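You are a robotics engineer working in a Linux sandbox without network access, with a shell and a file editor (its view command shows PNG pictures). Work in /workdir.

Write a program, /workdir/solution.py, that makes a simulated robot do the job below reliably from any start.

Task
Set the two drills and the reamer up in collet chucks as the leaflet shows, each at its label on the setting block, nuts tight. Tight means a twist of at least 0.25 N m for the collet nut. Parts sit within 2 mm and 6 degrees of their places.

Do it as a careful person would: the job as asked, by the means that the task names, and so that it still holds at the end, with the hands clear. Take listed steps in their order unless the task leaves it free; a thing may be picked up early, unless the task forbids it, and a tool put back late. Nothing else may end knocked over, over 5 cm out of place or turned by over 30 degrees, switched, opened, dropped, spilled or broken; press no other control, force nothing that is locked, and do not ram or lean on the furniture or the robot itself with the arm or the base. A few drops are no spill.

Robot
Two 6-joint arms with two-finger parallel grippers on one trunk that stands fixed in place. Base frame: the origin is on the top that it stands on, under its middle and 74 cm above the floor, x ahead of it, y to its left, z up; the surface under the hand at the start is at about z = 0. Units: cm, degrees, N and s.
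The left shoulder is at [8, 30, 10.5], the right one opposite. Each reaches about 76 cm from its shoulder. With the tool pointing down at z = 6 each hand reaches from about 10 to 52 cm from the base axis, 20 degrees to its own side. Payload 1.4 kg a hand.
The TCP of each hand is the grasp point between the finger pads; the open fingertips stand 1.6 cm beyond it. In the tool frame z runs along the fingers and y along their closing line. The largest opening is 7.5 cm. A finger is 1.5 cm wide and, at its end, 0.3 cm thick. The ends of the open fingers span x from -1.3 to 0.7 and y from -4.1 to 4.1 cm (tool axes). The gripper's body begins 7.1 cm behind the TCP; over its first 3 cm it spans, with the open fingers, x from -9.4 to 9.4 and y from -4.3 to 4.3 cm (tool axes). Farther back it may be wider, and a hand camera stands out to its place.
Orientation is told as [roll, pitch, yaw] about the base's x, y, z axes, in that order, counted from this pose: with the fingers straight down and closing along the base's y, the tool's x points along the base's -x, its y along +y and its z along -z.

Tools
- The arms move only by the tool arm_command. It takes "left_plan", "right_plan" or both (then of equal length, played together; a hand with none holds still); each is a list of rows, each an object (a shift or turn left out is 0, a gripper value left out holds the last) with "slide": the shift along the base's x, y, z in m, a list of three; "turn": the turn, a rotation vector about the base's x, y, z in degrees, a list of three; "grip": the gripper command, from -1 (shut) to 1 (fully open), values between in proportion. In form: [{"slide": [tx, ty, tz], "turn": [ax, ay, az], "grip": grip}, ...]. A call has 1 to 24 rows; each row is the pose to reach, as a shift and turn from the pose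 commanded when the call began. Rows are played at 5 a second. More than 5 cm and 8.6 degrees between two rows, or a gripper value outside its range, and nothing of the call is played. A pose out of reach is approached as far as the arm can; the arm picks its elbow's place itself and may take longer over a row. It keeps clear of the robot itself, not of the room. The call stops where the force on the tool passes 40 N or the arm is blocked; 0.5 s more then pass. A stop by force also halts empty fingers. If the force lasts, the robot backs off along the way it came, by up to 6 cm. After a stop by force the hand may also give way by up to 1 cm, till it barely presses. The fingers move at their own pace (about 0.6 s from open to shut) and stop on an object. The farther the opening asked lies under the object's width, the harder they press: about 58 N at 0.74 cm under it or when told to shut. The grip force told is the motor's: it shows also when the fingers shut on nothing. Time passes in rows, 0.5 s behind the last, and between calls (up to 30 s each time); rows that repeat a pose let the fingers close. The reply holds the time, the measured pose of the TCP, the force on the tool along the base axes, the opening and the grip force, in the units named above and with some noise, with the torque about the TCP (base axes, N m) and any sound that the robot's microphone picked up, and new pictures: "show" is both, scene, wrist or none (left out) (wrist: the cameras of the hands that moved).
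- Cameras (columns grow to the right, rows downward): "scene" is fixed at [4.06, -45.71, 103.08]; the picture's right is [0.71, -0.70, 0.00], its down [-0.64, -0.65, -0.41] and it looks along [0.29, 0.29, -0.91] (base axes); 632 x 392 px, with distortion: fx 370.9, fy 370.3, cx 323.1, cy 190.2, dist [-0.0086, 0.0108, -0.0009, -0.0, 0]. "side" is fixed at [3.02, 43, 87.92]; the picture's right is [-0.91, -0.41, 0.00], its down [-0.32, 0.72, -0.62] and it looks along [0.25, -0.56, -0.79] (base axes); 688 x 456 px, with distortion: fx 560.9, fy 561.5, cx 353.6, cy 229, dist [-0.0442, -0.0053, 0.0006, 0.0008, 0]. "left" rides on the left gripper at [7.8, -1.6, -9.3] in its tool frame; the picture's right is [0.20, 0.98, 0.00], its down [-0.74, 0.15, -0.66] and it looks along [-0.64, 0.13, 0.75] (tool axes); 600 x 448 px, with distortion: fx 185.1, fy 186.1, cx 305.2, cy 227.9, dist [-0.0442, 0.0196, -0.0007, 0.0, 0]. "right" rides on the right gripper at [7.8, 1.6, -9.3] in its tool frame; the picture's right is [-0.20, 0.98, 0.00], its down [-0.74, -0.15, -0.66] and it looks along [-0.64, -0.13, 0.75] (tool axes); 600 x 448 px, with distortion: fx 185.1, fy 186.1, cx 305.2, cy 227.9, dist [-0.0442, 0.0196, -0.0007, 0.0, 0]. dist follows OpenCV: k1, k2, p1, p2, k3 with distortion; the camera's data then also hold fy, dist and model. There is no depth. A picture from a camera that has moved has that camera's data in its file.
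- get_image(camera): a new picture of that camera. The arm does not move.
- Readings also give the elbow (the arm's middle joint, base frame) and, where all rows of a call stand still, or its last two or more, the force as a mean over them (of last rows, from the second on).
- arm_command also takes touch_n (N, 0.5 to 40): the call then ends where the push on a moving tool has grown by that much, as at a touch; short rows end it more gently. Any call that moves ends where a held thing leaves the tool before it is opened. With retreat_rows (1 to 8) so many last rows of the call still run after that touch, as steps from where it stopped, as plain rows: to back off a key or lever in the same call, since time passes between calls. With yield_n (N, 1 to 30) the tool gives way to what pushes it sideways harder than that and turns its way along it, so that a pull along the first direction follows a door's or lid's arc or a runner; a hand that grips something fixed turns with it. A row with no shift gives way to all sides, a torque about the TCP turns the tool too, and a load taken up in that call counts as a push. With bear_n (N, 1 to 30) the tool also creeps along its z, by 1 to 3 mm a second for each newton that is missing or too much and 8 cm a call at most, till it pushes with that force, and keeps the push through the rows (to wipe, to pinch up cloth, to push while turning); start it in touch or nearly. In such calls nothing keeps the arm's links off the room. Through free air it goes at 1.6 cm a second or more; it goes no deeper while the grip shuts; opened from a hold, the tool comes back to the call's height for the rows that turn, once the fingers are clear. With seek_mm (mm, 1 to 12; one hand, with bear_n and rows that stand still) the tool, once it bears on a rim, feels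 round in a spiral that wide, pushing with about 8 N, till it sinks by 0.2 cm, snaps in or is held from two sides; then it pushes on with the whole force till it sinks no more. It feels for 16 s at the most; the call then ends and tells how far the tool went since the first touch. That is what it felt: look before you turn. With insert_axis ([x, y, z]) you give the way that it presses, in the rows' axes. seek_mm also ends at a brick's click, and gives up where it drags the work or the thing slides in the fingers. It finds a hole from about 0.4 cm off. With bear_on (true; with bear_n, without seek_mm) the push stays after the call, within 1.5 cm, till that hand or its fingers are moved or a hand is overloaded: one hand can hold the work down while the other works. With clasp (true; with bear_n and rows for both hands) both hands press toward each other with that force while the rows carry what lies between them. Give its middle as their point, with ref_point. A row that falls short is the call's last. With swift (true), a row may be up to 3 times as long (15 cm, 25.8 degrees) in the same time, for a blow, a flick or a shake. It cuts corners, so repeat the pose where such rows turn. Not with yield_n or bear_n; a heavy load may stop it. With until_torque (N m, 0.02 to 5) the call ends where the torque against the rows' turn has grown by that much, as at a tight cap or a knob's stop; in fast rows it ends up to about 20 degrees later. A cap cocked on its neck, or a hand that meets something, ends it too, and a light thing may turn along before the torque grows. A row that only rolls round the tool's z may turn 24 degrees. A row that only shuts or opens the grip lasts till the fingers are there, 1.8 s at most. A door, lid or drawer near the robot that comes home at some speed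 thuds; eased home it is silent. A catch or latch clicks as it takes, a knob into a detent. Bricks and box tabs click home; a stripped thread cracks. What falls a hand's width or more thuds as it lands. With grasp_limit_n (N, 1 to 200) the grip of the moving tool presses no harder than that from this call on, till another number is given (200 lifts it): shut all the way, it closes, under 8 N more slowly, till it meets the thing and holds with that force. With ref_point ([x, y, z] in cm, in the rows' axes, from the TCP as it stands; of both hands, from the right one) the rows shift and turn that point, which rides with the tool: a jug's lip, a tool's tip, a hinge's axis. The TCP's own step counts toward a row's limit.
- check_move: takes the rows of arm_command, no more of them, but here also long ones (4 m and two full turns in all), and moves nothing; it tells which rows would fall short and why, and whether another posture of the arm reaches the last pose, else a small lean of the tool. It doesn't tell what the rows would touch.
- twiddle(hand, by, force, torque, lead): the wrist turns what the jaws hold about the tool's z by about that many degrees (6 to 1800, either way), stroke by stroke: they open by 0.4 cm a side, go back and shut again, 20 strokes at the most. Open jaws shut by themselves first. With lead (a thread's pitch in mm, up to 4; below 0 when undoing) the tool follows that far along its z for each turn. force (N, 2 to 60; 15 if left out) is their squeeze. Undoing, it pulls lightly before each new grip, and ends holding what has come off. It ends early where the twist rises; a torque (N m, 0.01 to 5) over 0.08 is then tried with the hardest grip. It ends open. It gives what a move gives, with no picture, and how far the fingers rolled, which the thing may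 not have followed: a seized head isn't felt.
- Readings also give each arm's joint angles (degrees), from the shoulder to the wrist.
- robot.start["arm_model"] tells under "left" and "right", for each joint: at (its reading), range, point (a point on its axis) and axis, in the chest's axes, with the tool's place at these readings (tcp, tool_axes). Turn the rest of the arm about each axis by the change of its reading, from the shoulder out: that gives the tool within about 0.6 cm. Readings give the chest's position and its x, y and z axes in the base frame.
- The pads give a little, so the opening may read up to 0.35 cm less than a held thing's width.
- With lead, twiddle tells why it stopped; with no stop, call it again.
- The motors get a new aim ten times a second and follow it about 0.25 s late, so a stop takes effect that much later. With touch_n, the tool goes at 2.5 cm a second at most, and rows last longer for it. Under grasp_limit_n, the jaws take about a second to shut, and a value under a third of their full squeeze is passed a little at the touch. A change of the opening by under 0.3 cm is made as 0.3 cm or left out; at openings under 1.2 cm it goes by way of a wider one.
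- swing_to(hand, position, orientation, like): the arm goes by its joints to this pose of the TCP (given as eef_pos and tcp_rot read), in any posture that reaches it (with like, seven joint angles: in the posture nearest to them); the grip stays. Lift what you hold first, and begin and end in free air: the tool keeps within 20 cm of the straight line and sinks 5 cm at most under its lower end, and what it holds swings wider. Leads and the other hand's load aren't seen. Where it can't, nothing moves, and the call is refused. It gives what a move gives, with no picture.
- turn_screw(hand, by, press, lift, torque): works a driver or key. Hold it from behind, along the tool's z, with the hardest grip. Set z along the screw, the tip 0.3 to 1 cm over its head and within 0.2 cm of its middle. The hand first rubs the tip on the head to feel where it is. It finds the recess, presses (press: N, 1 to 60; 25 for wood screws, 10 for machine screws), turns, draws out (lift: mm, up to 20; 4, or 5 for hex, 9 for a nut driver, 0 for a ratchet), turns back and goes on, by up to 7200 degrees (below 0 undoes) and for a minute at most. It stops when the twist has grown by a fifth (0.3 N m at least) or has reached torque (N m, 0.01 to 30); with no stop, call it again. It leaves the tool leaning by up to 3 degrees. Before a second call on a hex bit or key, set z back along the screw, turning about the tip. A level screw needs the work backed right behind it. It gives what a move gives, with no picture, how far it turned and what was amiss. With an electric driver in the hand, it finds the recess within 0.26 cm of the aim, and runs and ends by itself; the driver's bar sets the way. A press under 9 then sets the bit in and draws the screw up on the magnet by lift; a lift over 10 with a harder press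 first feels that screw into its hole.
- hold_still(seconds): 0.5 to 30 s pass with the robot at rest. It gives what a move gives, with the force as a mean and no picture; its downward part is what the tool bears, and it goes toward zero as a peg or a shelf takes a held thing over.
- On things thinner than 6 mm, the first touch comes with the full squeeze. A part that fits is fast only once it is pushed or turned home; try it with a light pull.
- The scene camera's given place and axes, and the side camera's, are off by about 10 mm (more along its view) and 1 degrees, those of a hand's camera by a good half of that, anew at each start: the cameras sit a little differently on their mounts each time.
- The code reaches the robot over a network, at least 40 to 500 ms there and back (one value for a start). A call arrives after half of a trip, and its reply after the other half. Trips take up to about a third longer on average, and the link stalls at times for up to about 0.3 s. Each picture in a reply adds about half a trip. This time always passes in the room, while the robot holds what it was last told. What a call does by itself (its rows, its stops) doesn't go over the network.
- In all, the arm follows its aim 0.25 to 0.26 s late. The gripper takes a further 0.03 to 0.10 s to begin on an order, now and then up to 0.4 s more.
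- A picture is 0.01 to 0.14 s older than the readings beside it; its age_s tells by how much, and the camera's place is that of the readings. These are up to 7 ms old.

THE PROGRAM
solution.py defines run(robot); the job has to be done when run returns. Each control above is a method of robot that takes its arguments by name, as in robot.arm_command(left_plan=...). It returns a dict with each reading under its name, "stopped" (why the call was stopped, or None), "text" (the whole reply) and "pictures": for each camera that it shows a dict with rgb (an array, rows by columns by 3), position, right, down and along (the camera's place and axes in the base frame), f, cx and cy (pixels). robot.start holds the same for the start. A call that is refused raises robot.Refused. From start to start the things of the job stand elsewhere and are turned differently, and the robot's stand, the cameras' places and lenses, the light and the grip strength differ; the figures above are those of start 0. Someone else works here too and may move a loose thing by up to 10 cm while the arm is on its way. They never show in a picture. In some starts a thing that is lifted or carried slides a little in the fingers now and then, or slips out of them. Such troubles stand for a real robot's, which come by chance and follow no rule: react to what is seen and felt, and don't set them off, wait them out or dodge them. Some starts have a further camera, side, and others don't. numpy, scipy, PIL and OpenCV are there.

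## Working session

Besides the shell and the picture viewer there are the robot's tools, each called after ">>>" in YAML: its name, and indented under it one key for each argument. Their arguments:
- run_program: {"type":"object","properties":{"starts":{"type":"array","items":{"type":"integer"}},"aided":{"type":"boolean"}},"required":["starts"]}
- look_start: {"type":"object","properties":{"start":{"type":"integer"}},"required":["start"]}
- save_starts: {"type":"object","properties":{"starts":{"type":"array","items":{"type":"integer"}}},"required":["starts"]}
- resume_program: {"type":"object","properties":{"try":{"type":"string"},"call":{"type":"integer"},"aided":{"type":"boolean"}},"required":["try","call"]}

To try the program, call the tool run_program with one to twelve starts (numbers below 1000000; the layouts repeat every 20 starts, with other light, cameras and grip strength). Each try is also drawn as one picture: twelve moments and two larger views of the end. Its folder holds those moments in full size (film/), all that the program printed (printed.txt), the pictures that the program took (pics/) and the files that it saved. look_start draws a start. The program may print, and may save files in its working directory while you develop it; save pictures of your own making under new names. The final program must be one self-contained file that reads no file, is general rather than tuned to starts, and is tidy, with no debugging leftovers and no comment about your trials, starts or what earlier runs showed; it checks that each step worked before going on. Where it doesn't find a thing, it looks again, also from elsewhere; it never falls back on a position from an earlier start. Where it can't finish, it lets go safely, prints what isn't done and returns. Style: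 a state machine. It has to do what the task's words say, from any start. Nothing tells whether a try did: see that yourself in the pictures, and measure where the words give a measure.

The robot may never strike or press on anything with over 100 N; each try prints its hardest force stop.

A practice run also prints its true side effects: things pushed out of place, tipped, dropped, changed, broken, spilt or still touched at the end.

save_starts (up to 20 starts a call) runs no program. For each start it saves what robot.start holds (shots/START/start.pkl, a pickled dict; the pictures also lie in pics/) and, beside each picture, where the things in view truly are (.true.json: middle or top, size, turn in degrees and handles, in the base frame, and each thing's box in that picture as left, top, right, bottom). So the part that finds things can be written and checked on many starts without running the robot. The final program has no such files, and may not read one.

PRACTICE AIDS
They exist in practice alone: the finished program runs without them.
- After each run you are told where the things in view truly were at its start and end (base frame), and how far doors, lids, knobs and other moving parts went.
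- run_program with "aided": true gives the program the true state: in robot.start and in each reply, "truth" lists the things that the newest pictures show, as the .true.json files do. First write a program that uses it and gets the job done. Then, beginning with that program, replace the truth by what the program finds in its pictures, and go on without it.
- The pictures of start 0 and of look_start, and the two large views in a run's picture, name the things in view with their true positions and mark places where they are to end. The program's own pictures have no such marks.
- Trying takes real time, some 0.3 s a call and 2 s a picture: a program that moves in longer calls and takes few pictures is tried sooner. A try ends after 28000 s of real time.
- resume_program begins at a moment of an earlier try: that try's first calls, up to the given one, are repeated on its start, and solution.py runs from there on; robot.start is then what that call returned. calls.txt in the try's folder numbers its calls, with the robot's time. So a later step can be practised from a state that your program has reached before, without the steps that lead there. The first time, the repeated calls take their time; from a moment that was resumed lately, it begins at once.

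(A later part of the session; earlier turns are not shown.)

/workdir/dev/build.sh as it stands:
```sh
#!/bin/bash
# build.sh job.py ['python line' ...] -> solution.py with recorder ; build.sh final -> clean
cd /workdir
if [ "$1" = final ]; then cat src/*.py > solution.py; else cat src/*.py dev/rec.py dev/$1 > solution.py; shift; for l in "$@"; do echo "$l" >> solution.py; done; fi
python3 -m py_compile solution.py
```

```bash
cd /workdir; dev/brief.sh 030_start205 2>/dev/null | cut -c1-170 | head -120; cat dev/brief.sh dev/sum.sh
```

```text
[235] == GRASP t=595
[236] track r spot drill [35.4 -52.91 5.53] yaw 0.1 tilt 2.5 T [-0.6 -0.49 0.17] yaw -106.0 tilt 0 sup 0.71 len 132 off 0.9
[236] resemblance spot drill 0.58
[237] play p [35.4 -52.82 7.38] w 3.2 F [-0.27 0.16 0.63] T [0. -0.03 0.02]
[238] grip p [35.3 -52.84 7.24] w 1.08 F [0.09 -0.29 0.88] T [-0.01 0. -0.05]
[238] == LIFT t=600
[240] stopped: row 4 (right hand): the force on the tool changed by as much as was asked; the 
[240] play p [35.28 -52.84 11.03] w 1.07 F [-1.5 0.5 -0.5] T [-0.01 0.03 0.01]
[240] !! lift: the spot drill has slid through the fingers and stayed in its hole
[240] == RECOVER t=603
[241] grip p [35.34 -52.89 11.09] w 2.27 F [-1.03 0.76 -0.62] T [0.03 0.01 0.]
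[242] == CHOOSE t=606
[242] plan right spot drill [35.37 -52.93 5.54] yaw 0.1 tilt 2.5 T [-0.57 -0.37 0.16] yaw -100.0 tilt 0 -> 0 pitch 15 tilt 17
[242] == APPROACH t=606
[243] track r spot drill [35.33 -53.06 5.54] yaw 0.1 tilt 2.4 T [-0.53 -0.24 0.16] yaw -100.0 tilt 0 sup 0.70 len 103 off 0.7
[243] resemblance spot drill 0.59
[243] == GRASP t=609
[244] track r spot drill [35.32 -53.06 5.53] yaw 0.1 tilt 2.4 T [-0.52 -0.24 0.17] yaw -100.0 tilt 0 sup 0.65 len 127 off 0.8
[244] resemblance spot drill 0.58
[245] play p [35.39 -52.98 7.09] w 3.17 F [-0.55 0.3 0.28] T [0. 0.01 0.02]
[246] grip p [35.38 -52.95 7.06] w 1.08 F [-0.09 -0.09 1.78] T [0.02 0. 0.01]
[246] == LIFT t=614
[247] == CARRY t=616
[250] watch [-7.52 20.74 8.18]
[252] track l spot drill [26.77 -14.22 17.86] yaw 34.7 tilt 1.3 T [-0.47 -0.28 0.04] yaw -66.0 tilt 2 sup 0.93 len 73 off 1.9
[252] == INSERT t=627
[256] load [0.01 4.91 0.28] F [0.81 0.31 -0.1] w 1.08
[257] play p [26.15 -14.32 17.14] w 1.08 F [1.1 0.1 0.9] T [-0.03 0.01 0.01]
[258] load [0.03 4.14 0.27] 0.36 F [1.1 0.1 0.9] w 1.08
[258] == RELEASE t=632
[259] grip p [26.18 -14.34 17.17] w 3.18 F [0.77 0.17 0.18] T [-0.02 0.03 -0.02]
[260] track r spot drill [26.5 -14.26 11.24] yaw -87.6 tilt 0.5 T [-0.5 -0.24 0.46] yaw -65.0 tilt 0 sup 0.68 len 74 off 0.8
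[262] track l spot drill [26.57 -14.23 11.2] yaw -87.6 tilt 0.6 T [-0.57 -0.27 0.5] yaw -65.0 tilt 0 sup 0.85 len 78 off 0.7
[262] == CHOOSE t=640
[262] plan right nut [15.65 -0.65 1.25] yaw 0.0 tilt 0.0 T [-0.45 0.05 0.05] yaw 55.0 tilt 0 -> 2 pitch 25 tilt 25
[262] == APPROACH t=640
[266] track r nut [15.57 -0.47 1.24] yaw -0.0 tilt 0.0 T [-0.37 -0.13 0.06] yaw 55.0 tilt 0 sup 0.65 len 184 off 0.8
[266] resemblance nut 0.78
[266] == GRASP t=656
[267] track r nut [15.57 -0.42 1.22] yaw -0.0 tilt 0.1 T [-0.37 -0.18 0.08] yaw 55.0 tilt 0 sup 0.59 len 208 off 1.6
[267] resemblance nut 0.78
[268] play p [15.5 -0.68 2.24] w 6.16 F [0.07 -1.04 0.27] T [-0.01 -0.01 0.01]
[269] grip p [15.53 -0.62 2.25] w 4.04 F [0.15 -0.44 0.1] T [0. 0. 0.02]
[269] == LIFT t=661
[270] track r nut [15.6 -0.5 3.59] yaw -0.0 tilt 1.2 T [-0.3 -0.3 0.01] yaw 55.0 tilt 0 sup 0.74 len 165 off 2.7
[270] == CARRY t=662
[271] stopped: row 11 (right hand): the held thing left the tool; the commanded pose is now th
[271] ['heard: thud']
[271] !! carry: the nut has slipped out of the fingers
[271] == RECOVER t=665
[275] hints [array([2. , -8.6, 1.]), array([33.2, -35.6, 1.]), array([3.8 , -2.6 , 10.17])]
[275] == SEARCH t=674
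[275] == INSPECT t=674
[277] peer [2. -8.6 1.5] from [7.26 -21.65 21.12]
[278] peer [2. -8.6 1.5] from [-9.1 -23.52 16.98]
[278] examine [2. -8.6 1.5] 2 0.58 nut [2. -8.6 1.25] tilt 180
[278] accept nut [1.93 -8.63 1.23] yaw -0.0 tilt 179.4 T [-0.43 -0.07 0.07] yaw -61.0 tilt 180 0.3
[278] == SEARCH t=686
[278] == CHOOSE t=686
[278] plan right nut [16.4 9.1 1.25] yaw 0.0 tilt 0.0 T [-0.6 0.2 0.05] yaw 161.0 tilt 0 -> 2 pitch 25 tilt 25
[278] == APPROACH t=686
[279] track r nut [16.15 9.66 1.24] yaw -0.0 tilt 0.0 T [-0.35 -0.36 0.06] yaw 161.0 tilt 0 sup 0.65 len 181 off 1.3
[279] resemblance nut 0.78
[279] == GRASP t=696
[280] track r nut [16.12 9.71 1.24] yaw -0.0 tilt 0.1 T [-0.32 -0.41 0.06] yaw 161.0 tilt 0 sup 0.60 len 208 off 1.8
[280] resemblance nut 0.77
[281] play p [15.95 9.45 2.22] w 6.18 F [-0.4 -1.64 0.22] T [-0.03 -0.01 0.05]
[282] grip p [16.06 9.43 2.18] w 4.04 F [0.08 -0.02 1.51] T [-0.04 0.04 -0.05]
[282] == LIFT t=702
[283] track r nut [16.05 9.61 3.51] yaw -0.0 tilt 0.2 T [-0.25 -0.31 -0.11] yaw 161.0 tilt 0 sup 0.76 len 165 off 2.8
[283] == CARRY t=703
[284] track r nut [26.69 -31.16 19.92] yaw -80.5 tilt 0.2 T [-0.79 -0.14 -0.02] yaw 80.0 tilt 1 sup 0.80 len 167 off 0.9
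[284] == INSERT t=708
[286] load [0.03 8.11 0.22] F [0.62 0.42 -0.5] w 4.04
[287] stopped: row 22 (right hand): the force on the tool changed by as much as was asked; the
[287] play p [26.49 -31.25 11.51] w 4.04 F [-0.7 0.5 0.4] T [-0.13 -0.03 -0.02]
[287] load [0.2 -0.08 0.75] 7.68 F [-0.7 0.5 0.4] w 4.04
[287] == RELEASE t=717
[288] grip p [26.51 -31.2 11.48] w 6.14 F [-0.21 0.41 -0.11] T [-0.05 -0.02 0.01]
[289] track r nut [26.67 -31.29 10.64] yaw -90.9 tilt 0.5 T [-0.67 -0.21 -0.04] yaw 80.0 tilt 0 sup 0.56 len 182 off 0.7
[289] == CHOOSE t=720
[289] == TIGHTEN t=720
[314] stopped: row 22 (right hand): the torque grew by the amount asked; the commanded pose is
[314] play p [26.71 -31.41 11.1] w 3.98 F [0.7 -0.7 0.1] T [0.04 0.11 0.01]
[320] grip p [26.66 -31.19 11.03] w 5.88 F [1.04 -0.39 0.7] T [-0.01 -0.01 0.02]
[321] turned [(0, False), (1467, np.True_), (0, False)]
[321] == CHOOSE t=852
[321] plan right nut [17.75 20.05 1.25] yaw 0.0 tilt 0.0 T [-0.75 0.35 0.05] yaw 30.0 tilt 0 -> 1 pitch 25 tilt 25
[321] == APPROACH t=852
[323] track r nut [17.33 20.71 1.25] yaw -0.0 tilt 0.0 T [-0.33 -0.31 0.05] yaw 30.0 tilt 0 sup 0.67 len 178 off 1.6
[323] resemblance nut 0.78
[323] == GRASP t=862
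[324] track r nut [17.32 20.75 1.24] yaw -0.0 tilt 0.0 T [-0.32 -0.35 0.06] yaw 30.0 tilt 0 sup 0.66 len 209 off 1.6
[324] resemblance nut 0.78
[325] play p [17.17 20.65 2.24] w 6.18 F [-0.21 -2.1 0.18] T [0.05 -0.01 -0.02]
[326] grip p [17.17 20.67 2.23] w 4.06 F [0.52 1.32 1.86] T [-0.07 0.04 0.02]
[326] == LIFT t=868
[327] track r nut [17.25 20.48 3.39] yaw -0.1 tilt 0.4 T [-0.25 -0.28 -0.09] yaw 30.0 tilt 1 sup 0.76 len 172 off 3.2
[327] == CARRY t=869
[328] track r nut [26.58 -22.54 20.08] yaw -57.0 tilt 1.2 T [-0.68 -0.16 0.02] yaw -27.0 tilt 0 sup 0.81 len 175 off 0.9
[328] == INSERT t=875
[330] load [0.09 7.99 0.09] F [0.75 -0.29 0.2] w 4.06
[331] stopped: row 22 (right hand): the force on the tool changed by as much as was asked; the
[331] play p [26.6 -22.76 11.48] w 4.06 F [-0.7 -0.1 -0.4] T [-0.08 -0.04 0.01]
[331] load [0.14 -0.03 0.49] 7.63 F [-0.7 -0.1 -0.4] w 4.06
[331] == RELEASE t=883
[332] grip p [26.58 -22.72 11.47] w 6.14 F [-0.29 -0.01 -0.06] T [-0.02 0. -0.02]
[333] track r nut [26.65 -22.81 10.63] yaw -87.8 tilt 0.5 T [-0.65 -0.19 -0.03] yaw -28.0 tilt 0 sup 0.66 len 189 off 0.8
[333] == CHOOSE t=886
[333] == TIGHTEN t=886
[362] stopped: row 9 (right hand): the torque grew by the amount asked; the commanded pose is 
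[362] play p [26.46 -22.93 11.04] w 4.06 F [-1.8 -0.5 -0.1] T [-0.06 -0.14 0.02]
[368] grip p [26.34 -22.83 11.06] w 5.86 F [-0.09 0.13 -0.32] T [0.01 0.02 0.02]
[369] turned [(1463, np.True_), (1467, np.True_), (0, False)]
[369] == CHOOSE t=1014
[369] plan left nut [1.96 -8.67 1.24] yaw -0.0 tilt 179.3 T [-0.46 -0.03 0.06] yaw -61.0 tilt 180 -> None pitch 140 tilt 40
[369] == APPROACH t=1014
[372] track l nut [2.03 -8.59 1.35] yaw -0.0 tilt 179.2 T [-0.53 -0.11 -0.05] yaw -61.0 tilt 180 sup 0.54 len 270 off 4.2
[372] resemblance nut 0.7
[372] == GRASP t=1038
#!/bin/bash
# brief.sh RUN [from to] : compact notes
awk -v a=${2:-0} -v b=${3:-99999} '{n=substr($1,2,length($1)-2)+0} n>=a&&n<=b' /workdir/runs/$1/notes.txt | grep -v '^\[[0-9]*\]     [a-z]' | sed -e 's/  */ /g' -e 's/true-est/T/' -e 's/\[ /[/g' -e 's/ \]/]/g' -e 's/stopped in row/row/' -e 's/ cpu=[0-9]*$//' | cut -c1-${W:-150}
#!/bin/bash
# sum.sh RUNNO : irregular events
for d in /workdir/runs/$1*; do echo == $(basename $d); grep '!!\|!seek\|!back\|!other\|!drop\|END\|Error'"${X:+\\|$X}" $d/notes.txt | sed -e 's/  */ /g' -e 's/true-est/T/' -e 's/\[ /[/g' -e 's/ \]/]/g' -e 's/has slipped out of the fingers/SLIP/'| cut -c1-${W:-110}; done
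```

```bash
cd /workdir; W=170 dev/brief.sh 030_start205 369 420
```

```text
[369] turned [(1463, np.True_), (1467, np.True_), (0, False)]
[369] == CHOOSE t=1014
[369] plan left nut [1.96 -8.67 1.24] yaw -0.0 tilt 179.3 T [-0.46 -0.03 0.06] yaw -61.0 tilt 180 -> None pitch 140 tilt 40
[369] == APPROACH t=1014
[372] track l nut [2.03 -8.59 1.35] yaw -0.0 tilt 179.2 T [-0.53 -0.11 -0.05] yaw -61.0 tilt 180 sup 0.54 len 270 off 4.2
[372] resemblance nut 0.7
[372] == GRASP t=1038
[373] track l nut [2.08 -8.57 1.43] yaw 0.0 tilt 179.1 T [-0.58 -0.13 -0.13] yaw -61.0 tilt 180 sup 0.70 len 315 off 5.2
[373] resemblance nut 0.68
[374] play p [3.06 -8.3 2.35] w 4.96 F [-0.3 -0.5 1.3] T [0.04 -0.03 -0.01]
[375] play p [3.05 -8.3 2.35] w 4.96 F [-0.5 0.1 0.2] T [0.01 -0.03 -0.02]
[376] play p [3.05 -8.3 2.35] w 4.96 F [0.8 -0.1 -0.2] T [-0.03 0. -0.03]
[376] !! grasp: the hand does not get to the nut
[376] == RECOVER t=1043
[377] grip p [3.15 -8.39 2.33] w 6.14 F [0.47 0.4 0.38] T [0.03 0.01 -0.01]
[378] == CHOOSE t=1046
[378] plan left nut [2.08 -8.57 1.43] yaw 0.0 tilt 179.1 T [-0.58 -0.13 -0.13] yaw -61.0 tilt 180 -> None pitch 140 tilt 40
[378] == APPROACH t=1046
[379] track l nut [2.2 -8.62 1.59] yaw 0.0 tilt 178.5 T [-0.7 -0.08 -0.29] yaw -61.0 tilt 180 sup 0.78 len 268 off 4.0
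[379] resemblance nut 0.7
[379] == GRASP t=1057
[380] track l nut [2.18 -8.6 1.63] yaw 0.0 tilt 177.8 T [-0.68 -0.1 -0.33] yaw -61.0 tilt 180 sup 0.74 len 309 off 2.5
[380] resemblance nut 0.68
[381] play p [3.09 -8.33 2.35] w 4.96 F [1.3 -0.7 0.] T [-0.01 -0.04 0.]
[382] play p [3.09 -8.33 2.34] w 4.96 F [-1.1 1.6 0.4] T [0. 0. -0.02]
[383] play p [3.09 -8.33 2.34] w 4.96 F [0.1 0.9 0.] T [0. 0.02 0.01]
[383] !! grasp: the hand does not get to the nut
[383] == RECOVER t=1063
[384] grip p [3.08 -8.49 2.33] w 6.14 F [0.85 -0.1 0.21] T [0.03 0.02 -0.06]
[385] == CHOOSE t=1066
[385] plan left nut [2.18 -8.6 1.63] yaw 0.0 tilt 177.8 T [-0.68 -0.1 -0.33] yaw -61.0 tilt 180 -> None pitch 140 tilt 42
[385] == APPROACH t=1066
[386] track l nut [2.17 -8.59 1.66] yaw 0.0 tilt 177.9 T [-0.67 -0.11 -0.36] yaw -61.0 tilt 180 sup 0.78 len 266 off 1.8
[386] resemblance nut 0.71
[386] == GRASP t=1076
[387] track l nut [2.16 -8.59 1.67] yaw 0.0 tilt 177.9 T [-0.66 -0.11 -0.37] yaw -61.0 tilt 180 sup 0.77 len 307 off 1.8
[387] resemblance nut 0.67
[388] play p [2.93 -8.39 2.38] w 4.96 F [-0.1 2. -0.1] T [0.03 0.02 -0.02]
[389] play p [2.94 -8.38 2.38] w 4.96 F [0.1 0. 0.7] T [0.01 0.03 0.01]
[390] play p [2.93 -8.38 2.37] w 4.96 F [0.1 0.1 -0.5] T [-0.01 0. 0.]
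[391] grip p [2.9 -8.38 2.36] w 4.01 F [-0.12 0.12 0.4] T [0.01 0.03 0.01]
[391] == LIFT t=1083
[392] track l nut [1.97 -8.59 3.82] yaw -0.1 tilt 178.7 T [-0.47 -0.21 -0.42] yaw -61.0 tilt 180 sup 0.81 len 308 off 1.3
[392] == CARRY t=1084
[395] watch None
[395] track l nut [17.95 5.73 4.34] yaw -159.6 tilt 102.3 T [-0.15 -0.53 -0.14] yaw 178.0 tilt 101 sup 0.75 len 306 off 1.4
[395] == INSERT t=1098
[396] stopped: row 9 (left hand): the force on the tool changed by as much as was asked; the c
[396] play p [18.12 6.26 3.32] w 4.01 F [-0.85 0. 4.59] T [-0.04 -0.02 0.04]
[396] == RELEASE t=1100
[397] grip p [18.1 6.31 3.32] w 5.02 F [-0.55 0.51 -0.09] T [-0.01 0. -0.04]
[398] track l nut [18.09 5.8 2.21] yaw -174.8 tilt 92.7 T [-0.29 -0.4 -0.11] yaw 178.0 tilt 90 sup 0.75 len 286 off 3.4
[398] resemblance nut 0.66
[398] == CHOOSE t=1103
[398] plan left nut [18.09 5.8 2.21] yaw -174.8 tilt 92.7 T [-0.29 -0.4 -0.11] yaw 178.0 tilt 90 -> 0 pitch 75 tilt 23
[398] == APPROACH t=1103
[399] track l nut [18.21 5.56 2.24] yaw -177.7 tilt 91.7 T [-0.41 -0.16 -0.14] yaw 178.0 tilt 90 sup 0.63 len 198 off 1.0
[399] resemblance nut 0.46
[399] == GRASP t=1106
[400] track l nut [18.18 5.67 2.35] yaw 179.0 tilt 90.2 T [-0.38 -0.27 -0.25] yaw 178.0 tilt 90 sup 0.66 len 232 off 1.7
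[400] resemblance nut 0.44
[401] play p [17.93 5.35 3.11] w 6.11 F [-0.17 -1.3 0.04] T [0. 0.04 0.]
[402] grip p [17.98 5.39 3.08] w 4.03 F [-0.09 -0.65 0.34] T [0.03 -0.01 0.]
[402] == LIFT t=1112
[403] track l nut [18.21 5.59 4.69] yaw 179.0 tilt 90.3 T [-0.21 -0.29 -0.39] yaw 178.0 tilt 90 sup 0.77 len 226 off 1.1
[403] == CARRY t=1113
[405] watch [-16.86 -13.85 13.59]
[407] track l nut [26.38 -13.9 18.93] yaw 132.7 tilt 1.5 T [-0.28 -0.5 0.07] yaw -161.0 tilt 2 sup 0.82 len 225 off 0.5
[407] track r nut [26.59 -14.27 19.07] yaw 132.7 tilt 0.8 T [-0.49 -0.13 -0.07] yaw -161.0 tilt 2 sup 0.76 len 33 off 3.3
[407] == INSERT t=1123
[413] load [0.09 7.9 0.24] F [0.37 -1. -0.79] w 4.03
[414] play p [25.85 -13.42 17.84] w 4.03 F [0.1 0.8 -0.6] T [0.04 0.03 -0.02]
[415] load [0.11 6.86 0.28] 0.74 F [0.1 0.8 -0.6] w 4.03
[416] stopped: row 17 (left hand): the force on the tool changed by as much as was asked; the 
[416] play p [25.99 -13.44 11.2] w 4.03 F [0.5 2.1 0.4] T [0.03 -0.04 0.]
[417] load [0.22 0.34 0.7] 7.26 F [0.5 2.1 0.4] w 4.03
[417] == RELEASE t=1134
[418] grip p [26. -13.57 11.29] w 6.13 F [0.04 0.51 -0.02] T [0. -0.01 0.01]
[419] track l nut [26.71 -14.35 10.85] yaw -87.2 tilt 4.8 T [-0.71 -0.15 -0.25] yaw -162.0 tilt 0 sup 0.68 len 110 off 1.9
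```

```bash
cd /workdir; cat src/50_cell.py src/60_paths.py
```

```text
# ---------------------------------------------------------------- the robot in its cell

class Setback(Exception):
    """A step did not go as it should."""


def camera_pose(picture):
    axes = np.array([picture['right'], picture['down'], picture['along']], float).T
    left, _, right = np.linalg.svd(axes)
    return Pose(picture['position'], left @ right)


def link_balls(tool, places):
    """Centres of balls that cover an arm's links, from the shoulder to the gripper's body."""
    stops = [*places[1:], tool @ vec(-4.4, 0, -11)]
    return np.vstack([np.linspace(a, b, n, endpoint=False) for a, b, n in zip(stops, stops[1:], (7, 7, 3, 2, 2))])


def near_rays(eye, points, centres, radius):
    """Which lines of sight pass within a radius of any of the centres."""
    sights, centres = points - eye, np.atleast_2d(centres) - eye
    lengths = (sights ** 2).sum(1)[:, None]
    dots = sights @ centres.T
    share = np.clip(dots / lengths, 0, 1)
    return ((centres ** 2).sum(1) - 2 * share * dots + share ** 2 * lengths < radius ** 2).any(1)


class Arm:
    """One arm: its readings, where its hand truly is, and its commands in true poses."""
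    LINK_RADIUS = 4.6

    def __init__(self, cell, name):
        self.cell, self.name, self.side = cell, name, SIDES[name]
        self.linkage = Linkage(cell.kalman, self.side)
        self.hand = Thing(cell.kalman, 'hand', HandShape(self.side), Pose(), np.zeros(6), self.linkage)
        self.read(cell.robot.start)
        mount = self.reading.inverse @ camera_pose(cell.robot.start['pictures'][name])
        self.camera = Camera(cell.kalman, name, mount, spread_of((0.45, 0.45, 0.6), 0.45), self.linkage)
        self.aim, self.held = self.reading, None

    @property
    def pose(self):
        return self.linkage.pose

    @property
    def other(self):
        return self.cell.left if self is self.cell.right else self.cell.right

    @property
    def width(self):
        return self.hand.shape.width

    @property
    def balls(self):
        return link_balls(self.pose, self.linkage.places)

    def hides(self, eye, points, own=False):
        """Which points the arm hides from another camera, or its hand from its own."""
        hidden = np.zeros(len(points), bool) if own else near_rays(eye, points, [*self.balls, self.camera.pose.p], 5.6)
        near = near_rays(eye, points, self.pose @ vec(-4, 0, -8), 15)
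        if near.any():
            grow = 0.12 if own else 1
            hidden[near] |= self.hand.shape.hides(self.pose.local(eye), self.pose.local(points[near]), grow)
        return hidden

    def read(self, reply):
        roll, pitch, yaw = reply[self.name + '_tcp_rot']
        self.reading = Pose(reply[self.name + '_eef_pos'], about(Z, yaw) @ about(Y, pitch) @ about(X, roll) @ DOWN)
        self.hand.shape.width = reply[self.name + '_width']
        self.force = np.array(reply.get(self.name + '_mean force', reply[self.name + '_contact_force']), float)
        self.torque = np.array(reply[self.name + '_wrist_torque'], float)
        q = joints_for(self.side, self.reading)
        self.linkage.move_to(np.delete(reply[self.name + '_joint angles'], 2) if q is None else q)

    def play(self, postures, opening=None, gain=1.0, show='none', **options):
        """Run through joint postures, one a row, making up for this share of the arm's present lag."""
        aims = [chain(self.side, q)[0] for q in postures]
        while aims:
            base, rows = self.aim.toward(self.reading, gain), []
            count = int(max(np.divide(base.gap(aims[0]), (4.5, 8)))) + 1
            aims = [base.toward(aims[0], (i + 1) / count) for i in range(count)] + aims[1:]
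            while aims and len(rows) < 24:
                self.aim = aims.pop(0)
                rows.append({'slide': ((self.aim.p - base.p) / 100).tolist(),
                             'turn': (rotation_vector(self.aim.R @ base.R.T) / DEG).tolist()})
                if opening is not None:
                    rows[-1]['grip'] = float(np.clip(opening / 3.75 - 1, -1, 1))
            reply = self.cell.take(self.cell.robot.arm_command(
                **{self.name + '_plan': rows}, show='none' if aims else show, **options))
            if reply['stopped']:
                self.aim, aims = self.reading, []
        if self.held and not self.held.hold.fits(self.width):
            raise Setback(f'the {self.held.name} has slipped out of the fingers')
        return reply

    def postures(self, poses):
        postures = [self.linkage.joints_for(pose) for pose in poses]
        if min(map(slack, postures)) < min(slack(self.linkage.q), 0) - 1:
            raise Setback(f'the {self.name} arm cannot reach along its way')
        return postures

    def glide(self, goal, step=2.5, rests=2, **options):
        """Go straight to a pose."""
        distance, degrees = self.pose.gap(goal)
        count = int(max(distance / step, degrees / 6)) + 1
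        poses = [self.pose.toward(goal, (i + 1) / count) for i in range(count)]
        return self.play(self.postures(poses + [goal] * rests), **options)

    def grip(self, opening, **options):
        return self.play([self.linkage.q] * 3, opening, **options)


class Cell:
    """The robot, the things around it, and all that is known about where they are."""

    def __init__(self, robot):
        self.robot, self.kalman, self.things = robot, Filter(), []
        self.arms = [Arm(self, name) for name in SIDES]
        self.left, self.right = self.arms
        self.cameras = {arm.name: arm.camera for arm in self.arms}
        for name, picture in robot.start['pictures'].items():
            if name not in self.cameras:
                self.cameras[name] = Camera(self.kalman, name, camera_pose(picture), spread_of((0.9, 0.9, 1.3), 0.7))
        self.add('stand', ROBOT_STAND, Pose(), np.zeros(6))
        self.views = {}
        self.take(robot.start)

    def take(self, reply):
        for arm in self.arms:
            if arm.name + '_eef_pos' in reply:
                arm.read(reply)
        self.views = {name: View(self.cameras[name], picture, self.posture)
                      for name, picture in (reply.get('pictures') or {}).items()}
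        return reply

    def picture(self, name):
        if name not in self.views:
            self.take(self.robot.get_image(camera=name))
        return self.views[name]

    @property
    def posture(self):
        return [(arm.linkage.q, arm.linkage.errors[18:].copy(), arm.width) for arm in self.arms]

    def recall(self, views):
        """Go through earlier pictures, each with the arms as they stood for it."""
        now = self.posture
        for view in [*views, None]:
            for arm, (q, play, width) in zip(self.arms, view.posture if view else now):
                arm.linkage.move_to(q, play)
                arm.hand.shape.width = width
            if view:
                yield view

    def add(self, name, shape, pose, deviations):
        self.things.append(Thing(self.kalman, name, shape, pose, deviations))
        return self.things[-1]

    def hidden(self, camera, points, but=()):
        """Which points of the base frame the camera cannot see for hands, arms and things."""
        eye = camera.pose.p
        behind_arms = [arm.hides(eye, points, camera is arm.camera) for arm in self.arms if arm.hand not in but]
        return np.any([*behind_arms, self.behind_things(eye, points, but)], 0)

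    def behind_things(self, eye, points, but=()):
        hidden = np.zeros(len(points), bool)
        for thing in self.things:
            if thing not in but:
                pose = thing.pose
                near = near_rays(eye, points, pose @ thing.shape.centre, thing.shape.reach)
                for solid in thing.shape.solids if near.any() else ():
                    hidden[near] |= solid.hides(pose.local(eye), pose.local(points[near]), -0.03)
        return hidden

    def align(self, view, thing):
        """Lay a thing's outline over a picture. Gives the fit and the means to accept it."""
        camera = view.camera
        jacobian = np.linalg.solve(thing.pose.twists(), thing.jacobian() - camera.jacobian())
        spread = self.kalman.spread(jacobian)

        # To its own hand's camera the foot of a held tool looks like the rim of the hole under it.
        footless = thing.shape in TOOLS and any(arm.held is thing and arm.camera is camera for arm in self.arms)

        def hidden(pose, points):
            covered = self.hidden(camera, camera.pose @ pose @ points, [thing]) | footless * (points[:, 2] < 0.6)
            for solid in thing.shape.solids:
                covered |= solid.hides(pose.local(np.zeros(3)), points, -0.07)
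            return covered

        fit = Aligner(view, thing.shape, camera.pose.inverse @ thing.pose, spread, hidden).run()
        return fit, lambda: self.kalman.absorb(jacobian, spread, fit)

    def measure(self, view, thing, least=0.5):
        """Improve the belief by a thing's look in a picture; None if it is not seen there."""
        fit, accept = self.align(view, thing)
        if fit is None or fit.support < least or fit.length < 25:
            return None
        accept()
        return fit

    def track(self, view, thing, leeway, least, steps=(Pose(),)):
        """Measure a thing that may have made one of the steps and moved by about the leeway."""
        def allow(step):
            self.kalman.loosen(thing.slot, leeway)
            thing.change(step)

        def rating(step):
            with self.kalman.supposing():
                allow(step)
                return merit(self.align(view, thing)[0]) - step.gap(Pose())[1] / 2000

        ratings = [rating(step) for step in steps]
        if max(ratings) > max(merit(self.align(view, thing)[0]) + 0.08, least):
            allow(steps[np.argmax(ratings)])
        return self.measure(view, thing, least)


# ---------------------------------------------------------------- moving without touching

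LEAFLET_MARGIN = 1.0


def facing_out(side, heading, radius, height, tilt=0.0, roll=0.0):
    """A tool pose at a bearing and distance from an arm's foot, leaning outward by so much."""
    R = about(Z, heading)
    return Pose(foot(side) + R @ vec(radius, 0, height), R @ about(Y, -tilt) @ about(Z, roll) @ DOWN)


def parking(arm):
    return facing_out(arm.side, arm.side * 70, 19, 19, 8)


def aloft(q):
    """A posture with the same swing and roll and the hand high up."""
    return vec(q[0], -25, 100, 70, 90, q[5])


def backed(tool, distance):
    return tool.shifted(-tool.axis * distance)


class Room:
    """What one arm has to keep clear of, as a cloud of points. Working alone, it has the other arm parked."""

    def __init__(self, arm, but=(), alone=False):
        self.arm, self.load, other = arm, arm.held, arm.other
        tool, places, _ = other.linkage.solve(joints_for(other.side, parking(other)) if alone else other.linkage.q)
        things = [thing for thing in arm.cell.things if thing not in but and thing is not arm.held]
        clouds = [link_balls(tool, places), tool @ HandShape.BALLS]
        clouds += [thing.pose @ thing.shape.cloud for thing in things]
        radii = [Arm.LINK_RADIUS + 2] * 2 + [LEAFLET_MARGIN * (thing.shape is LEAFLET) for thing in things]
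        self.points, self.radii = np.vstack(clouds), np.repeat(radii, [len(cloud) for cloud in clouds])
        self.tree = cKDTree(self.points)

    def hand_gap(self, tool, width):
        """Least distance from the gripper to anything; the fingertips may come closer to the bench."""
        shape = self.arm.hand.shape
        near = self.tree.query_ball_point(tool @ vec(-1, 0, -8), 17)
        gaps = shape.gaps(tool.local(self.points[near]), width) - self.radii[near]
        tips, rest = (tool.p[2] + (corners @ tool.R[2]).min() for corners in shape.extremes(width))
        return min(gaps.min(initial=5), 3 * tips, rest)

    def load_gap(self, shape, pose):
        near = self.tree.query_ball_point(pose @ shape.centre, shape.reach + 4)
        points = pose.local(self.points[near])
        gaps = np.min([solid.distance(points) for solid in shape.solids], 0) - self.radii[near]
        return min(gaps.min(initial=5), (shape.corners @ pose.R[2]).min() + pose.p[2])

    def link_gap(self, tool, places):
        balls = link_balls(tool, places)[5:]
        distance, nearest = self.tree.query(balls)
        return min((distance - self.radii[nearest]).min(), balls[:, 2].min()) - Arm.LINK_RADIUS + 1

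    def own_gaps(self, q, width):
        """How far the gripper is from its own arm's foot, and from its upper arm."""
        tool, places, _ = chain(self.arm.side, q)
        tips, rest = (tool @ corners for corners in self.arm.hand.shape.extremes(width))
        column = places[0], places[0] + 8 * Z
        return min(off_line(tips, *column) - 5.2, off_line(rest, *column) - 6.2), off_line(rest, *places[1:3]) - 3.3

    def gap(self, q, width):
        tool, places, _ = self.arm.linkage.solve(q)
        load = self.load_gap(self.load.shape, tool @ self.load.placement) if self.load else 5
        return min(self.hand_gap(tool, width), self.link_gap(tool, places), *self.own_gaps(q, width), load)

    def sweep(self, a, b):
        """Postures from one to another, a row apart."""
        poses = [chain(self.arm.side, a + (b - a) * share)[0] for share in np.linspace(0, 1, 7)]
        gaps = np.array([p.gap(q) for p, q in zip(poses, poses[1:])]).max(0) * 6
        count = int(max(gaps[0] / 3.6, gaps[1] / 7.0, np.abs(b - a).max() / 9)) + 1
        return [a + (b - a) * (i + 1) / count for i in range(count)]

    def route(self, goal, width, growth, floor):
        """Postures that lead to a goal, with room and height that grow so fast away from both ends; or None."""
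        start, rng = self.arm.linkage.q, np.random.default_rng(1)
        ends = [(chain(self.arm.side, q)[0], self.gap(q, width)) for q in (start, goal)]
        known, limit = {}, min(slack(start), 0) - 1

        def roomy(q):
            tool = chain(self.arm.side, q)[0]
            grown = [growth * max(tool.gap(end) @ vec(1, 0.15) - 3, 0) - 0.25 for end, _ in ends]
            need = min(2.2, *(gap + more for (_, gap), more in zip(ends, grown)))
            height = min(floor, *(end.p[2] + 2 * more for (end, _), more in zip(ends, grown)))
            return slack(q) > limit and tool.p[2] >= height and self.gap(q, width) >= need

        def free(a, b):
            key = (*a, *b)
            if key not in known:
                rows = np.array([a, *self.sweep(a, b)])
                known[key] = all(map(roomy, rows[1:])) and all(map(roomy, (rows[1:] + rows[:-1]) / 2))
            return known[key]

        def raised(q):
            tool = chain(self.arm.side, q)[0]
            swung = [np.clip(q + vec(0, -lift, 0, 0, 0, 0), JOINT_MIN + 3, None) for lift in (7, 15, 28)]
            drawn = [joints_for(self.arm.side, tool.shifted(way * 4)) for way in (Z, -tool.axis)]
            return [q, *swung, *(each for each in drawn if slack(each) > 0), aloft(q)]

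        ways = [[start, a, b, goal] for a in raised(start) for b in raised(goal)]
        ways.sort(key=lambda way: sum(norm((a - b) * (1, 1.5, 1, 0.5, 0.4, 0.3)) for a, b in zip(way, way[1:])))
        for _ in range(60):
            a, b = (raised(q)[rng.integers(4)] + rng.normal(0, 1, 6) * (10, 8, 10, 10, 15, 25) for q in (start, goal))
            ways.append([start, a, aloft(a), aloft(b), b, goal])
        for way in ways:
            legs = [(a, b) for a, b in zip(way, way[1:]) if np.abs(a - b).max() > 1e-6]
            if all(slack(q) > limit for q in way) and all(free(a, b) for a, b in legs):
                return [q for a, b in legs for q in self.sweep(a, b)] or [goal]
        return None


def travel(arm, goal, opening=None, **options):
    """Take the hand through free air to a pose."""
    q = arm.linkage.joints_for(goal)
    demands = ((0.2, 0), (0.05, 0)) if arm.held else ((0.2, 13.5), (0.2, 0), (0.05, 0))
    routes = (Room(arm).route(q, max(arm.width, opening or 0), *demand) for demand in demands if slack(q) > -1)
    rows = next(filter(None, routes), None)
    if rows is None:
        raise Setback(f'no free way for the {arm.name} arm')
    before = [arm.linkage.q, *rows][-2]
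    reply = arm.play([*rows[:-1], before + (q - before) * 0.7, q, q], opening, **options)
    if reply['stopped'] or arm.pose.gap(goal)[0] > 3:
        raise Setback(f'the {arm.name} arm was held up on its way')


def retreat(arm, way, least, most, **options):
    """Move the hand straight, as far as the arm can: by the least distance, and on until it has room."""
    room, goal = Room(arm, alone=True), arm.pose

    def gap(tool):
        return room.load_gap(arm.held.shape, tool @ arm.held.placement) if arm.held else room.hand_gap(tool, 7.5)

    for distance in np.arange(0.5, most + 0.1, 0.5):
        further = arm.pose.shifted(way * distance)
        if slack(arm.linkage.joints_for(further)) < 1 or distance > least and gap(goal) > 1.2:
            break
        goal = further
    arm.glide(goal, 1.5, **options)


def withdraw(arm, least, **options):
    retreat(arm, -arm.pose.axis, least, 8, **options)


def park(arm):
    if arm.pose.gap(parking(arm))[0] > 3:
        travel(arm, parking(arm), 7.5)
```

```bash
cd /workdir; rm -rf /tmp/src_031; cp -r src /tmp/src_031; dev/build.sh final; wc -l solution.py; awk 'length>120' solution.py | wc -l; grep -n '#' solution.py | cut -c1-150; grep -n 'open(\|pickle\|truth\|import' solution.py; sed -n 1,40p solution.py
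```

```text
2885 solution.py
0
18:# ---------------------------------------------------------------- geometry (cm)
188:# ---------------------------------------------------------------- the arms' build
247:# ---------------------------------------------------------------- what things look like
248:# An outline is a list of rows: a point, the direction of the edge there (the inside lies
249:# to its left), and how the colour changes outward (zeros: in any way).
250:# A skin is a list of rows: a point, the way it faces, and the tint expected there.
502:    height: float      # where on its axis
503:    depth: float       # how far beyond the TCP that is
504:    width: float       # the opening there
505:    roll: float = 0.0  # a right angle for closing along the axis
506:    play: float = 2.1  # how much wider the fingers come
526:    holds: tuple       # the first is the one for setting it in
527:    seat: float        # the height of its foot above the chuck's foot
528:    entry: float       # how far above its seat it meets what it goes into
529:    least: float       # the likeness from which a picture from afar is taken to show it
530:    sure: float        # the rating from which close pictures are
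548:    # Finger (-1 or 1), the ends of a silhouette edge, points on it, least opening that shows it.
604:# ---------------------------------------------------------------- pictures
708:    pose: Pose                 # of the shape, in the camera's frame
709:    offset: np.ndarray         # from the expected pose, in units of its uncertainty
710:    information: np.ndarray    # what the edges tell about that offset
711:    support: float             # the share of its outline that lies on edges
712:    length: float              # of the outline in view, in pixels
817:# ---------------------------------------------------------------- what is believed about the cell
971:# ---------------------------------------------------------------- searching pictures for things
982:    handicap: float = 0.0    # where many other things look alike
1181:# ---------------------------------------------------------------- the robot in its cell
1361:        # To its own hand's camera the foot of a held tool looks like the rim of the hole under it.
1398:# ---------------------------------------------------------------- moving without touching
1549:# ---------------------------------------------------------------- keeping track of things
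1557:        self.hold = None       # how the fingers have it
1558:        self.station = None    # the label at which it has been set in
1559:        self.turned = 0.0      # how far a nut has been screwed on
1561:        self.right_way = 0.0   # the evidence that it is believed the right way round
1577:    settled: Pose = None    # on the bench: how the part ends when it is let go
1761:# ---------------------------------------------------------------- finding things in the pictures
1776:STANDING_TOOL = 0.48    # the support from which a tool is taken to stand in a known hole
2011:# ---------------------------------------------------------------- choosing how to take and place a part
2420:# ---------------------------------------------------------------- the job, as a state machine
2423:    SURVEY = auto()      # look over the bench
2424:    SEARCH = auto()      # find things in the pictures, or take one more
2425:    INSPECT = auto()     # look closely where a part seems to be
2426:    CHOOSE = auto()      # pick the next step of the leaflet
2427:    PUSH = auto()        # shift a part that cannot be taken where it lies
2428:    APPROACH = auto()    # go to a part and see that it is still there
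2429:    GRASP = auto()       # shut the fingers on it
2430:    LIFT = auto()        # raise it and see that it has come along
2431:    CARRY = auto()       # bring it over its seat
2432:    INSERT = auto()      # line it up and lower it
2433:    RELEASE = auto()     # let it go and see that it sits
2434:    TIGHTEN = auto()     # screw a nut on
2435:    RECOVER = auto()     # get clear after a setback
2436:    FINISH = auto()      # tell what is not done and clear the hands
2481:    # ------------------------------------------------------------ looking for things
2535:    # ------------------------------------------------------------ moving a part
2803:    # ------------------------------------------------------------ tightening
2827:    # ------------------------------------------------------------ when something goes wrong
7:import itertools
8:from contextlib import contextmanager, suppress
9:from dataclasses import dataclass, replace
10:from enum import Enum, auto
11:from functools import cache, partial
13:import cv2
14:import numpy as np
15:from scipy.optimize import linear_sum_assignment
16:from scipy.spatial import ConvexHull, cKDTree
"""Sets two drills and a reamer up in collet chucks, each at its label on the setting block.

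The order is the leaflet's: chucks, collets, tools, nuts. Models of the things are laid over the
pictures, and one Kalman filter keeps their poses together with the errors of the arms and cameras.
The state machine that does the job is the class Job, at the end of the file.
"""
import itertools
from contextlib import contextmanager, suppress
from dataclasses import dataclass, replace
from enum import Enum, auto
from functools import cache, partial

import cv2
import numpy as np
from scipy.optimize import linear_sum_assignment
from scipy.spatial import ConvexHull, cKDTree

# ---------------------------------------------------------------- geometry (cm)

X, Y, Z = np.eye(3)
DEG = np.pi / 180
DOWN = np.diag([-1.0, 1.0, -1.0])


def vec(*values):
    return np.array(values, float)


def norm(v):
    return float(np.linalg.norm(v))


def unit(v):
    return v / max(norm(v), 1e-12)


def cross(a, b):
    return vec(a[1] * b[2] - a[2] * b[1], a[2] * b[0] - a[0] * b[2], a[0] * b[1] - a[1] * b[0])
```

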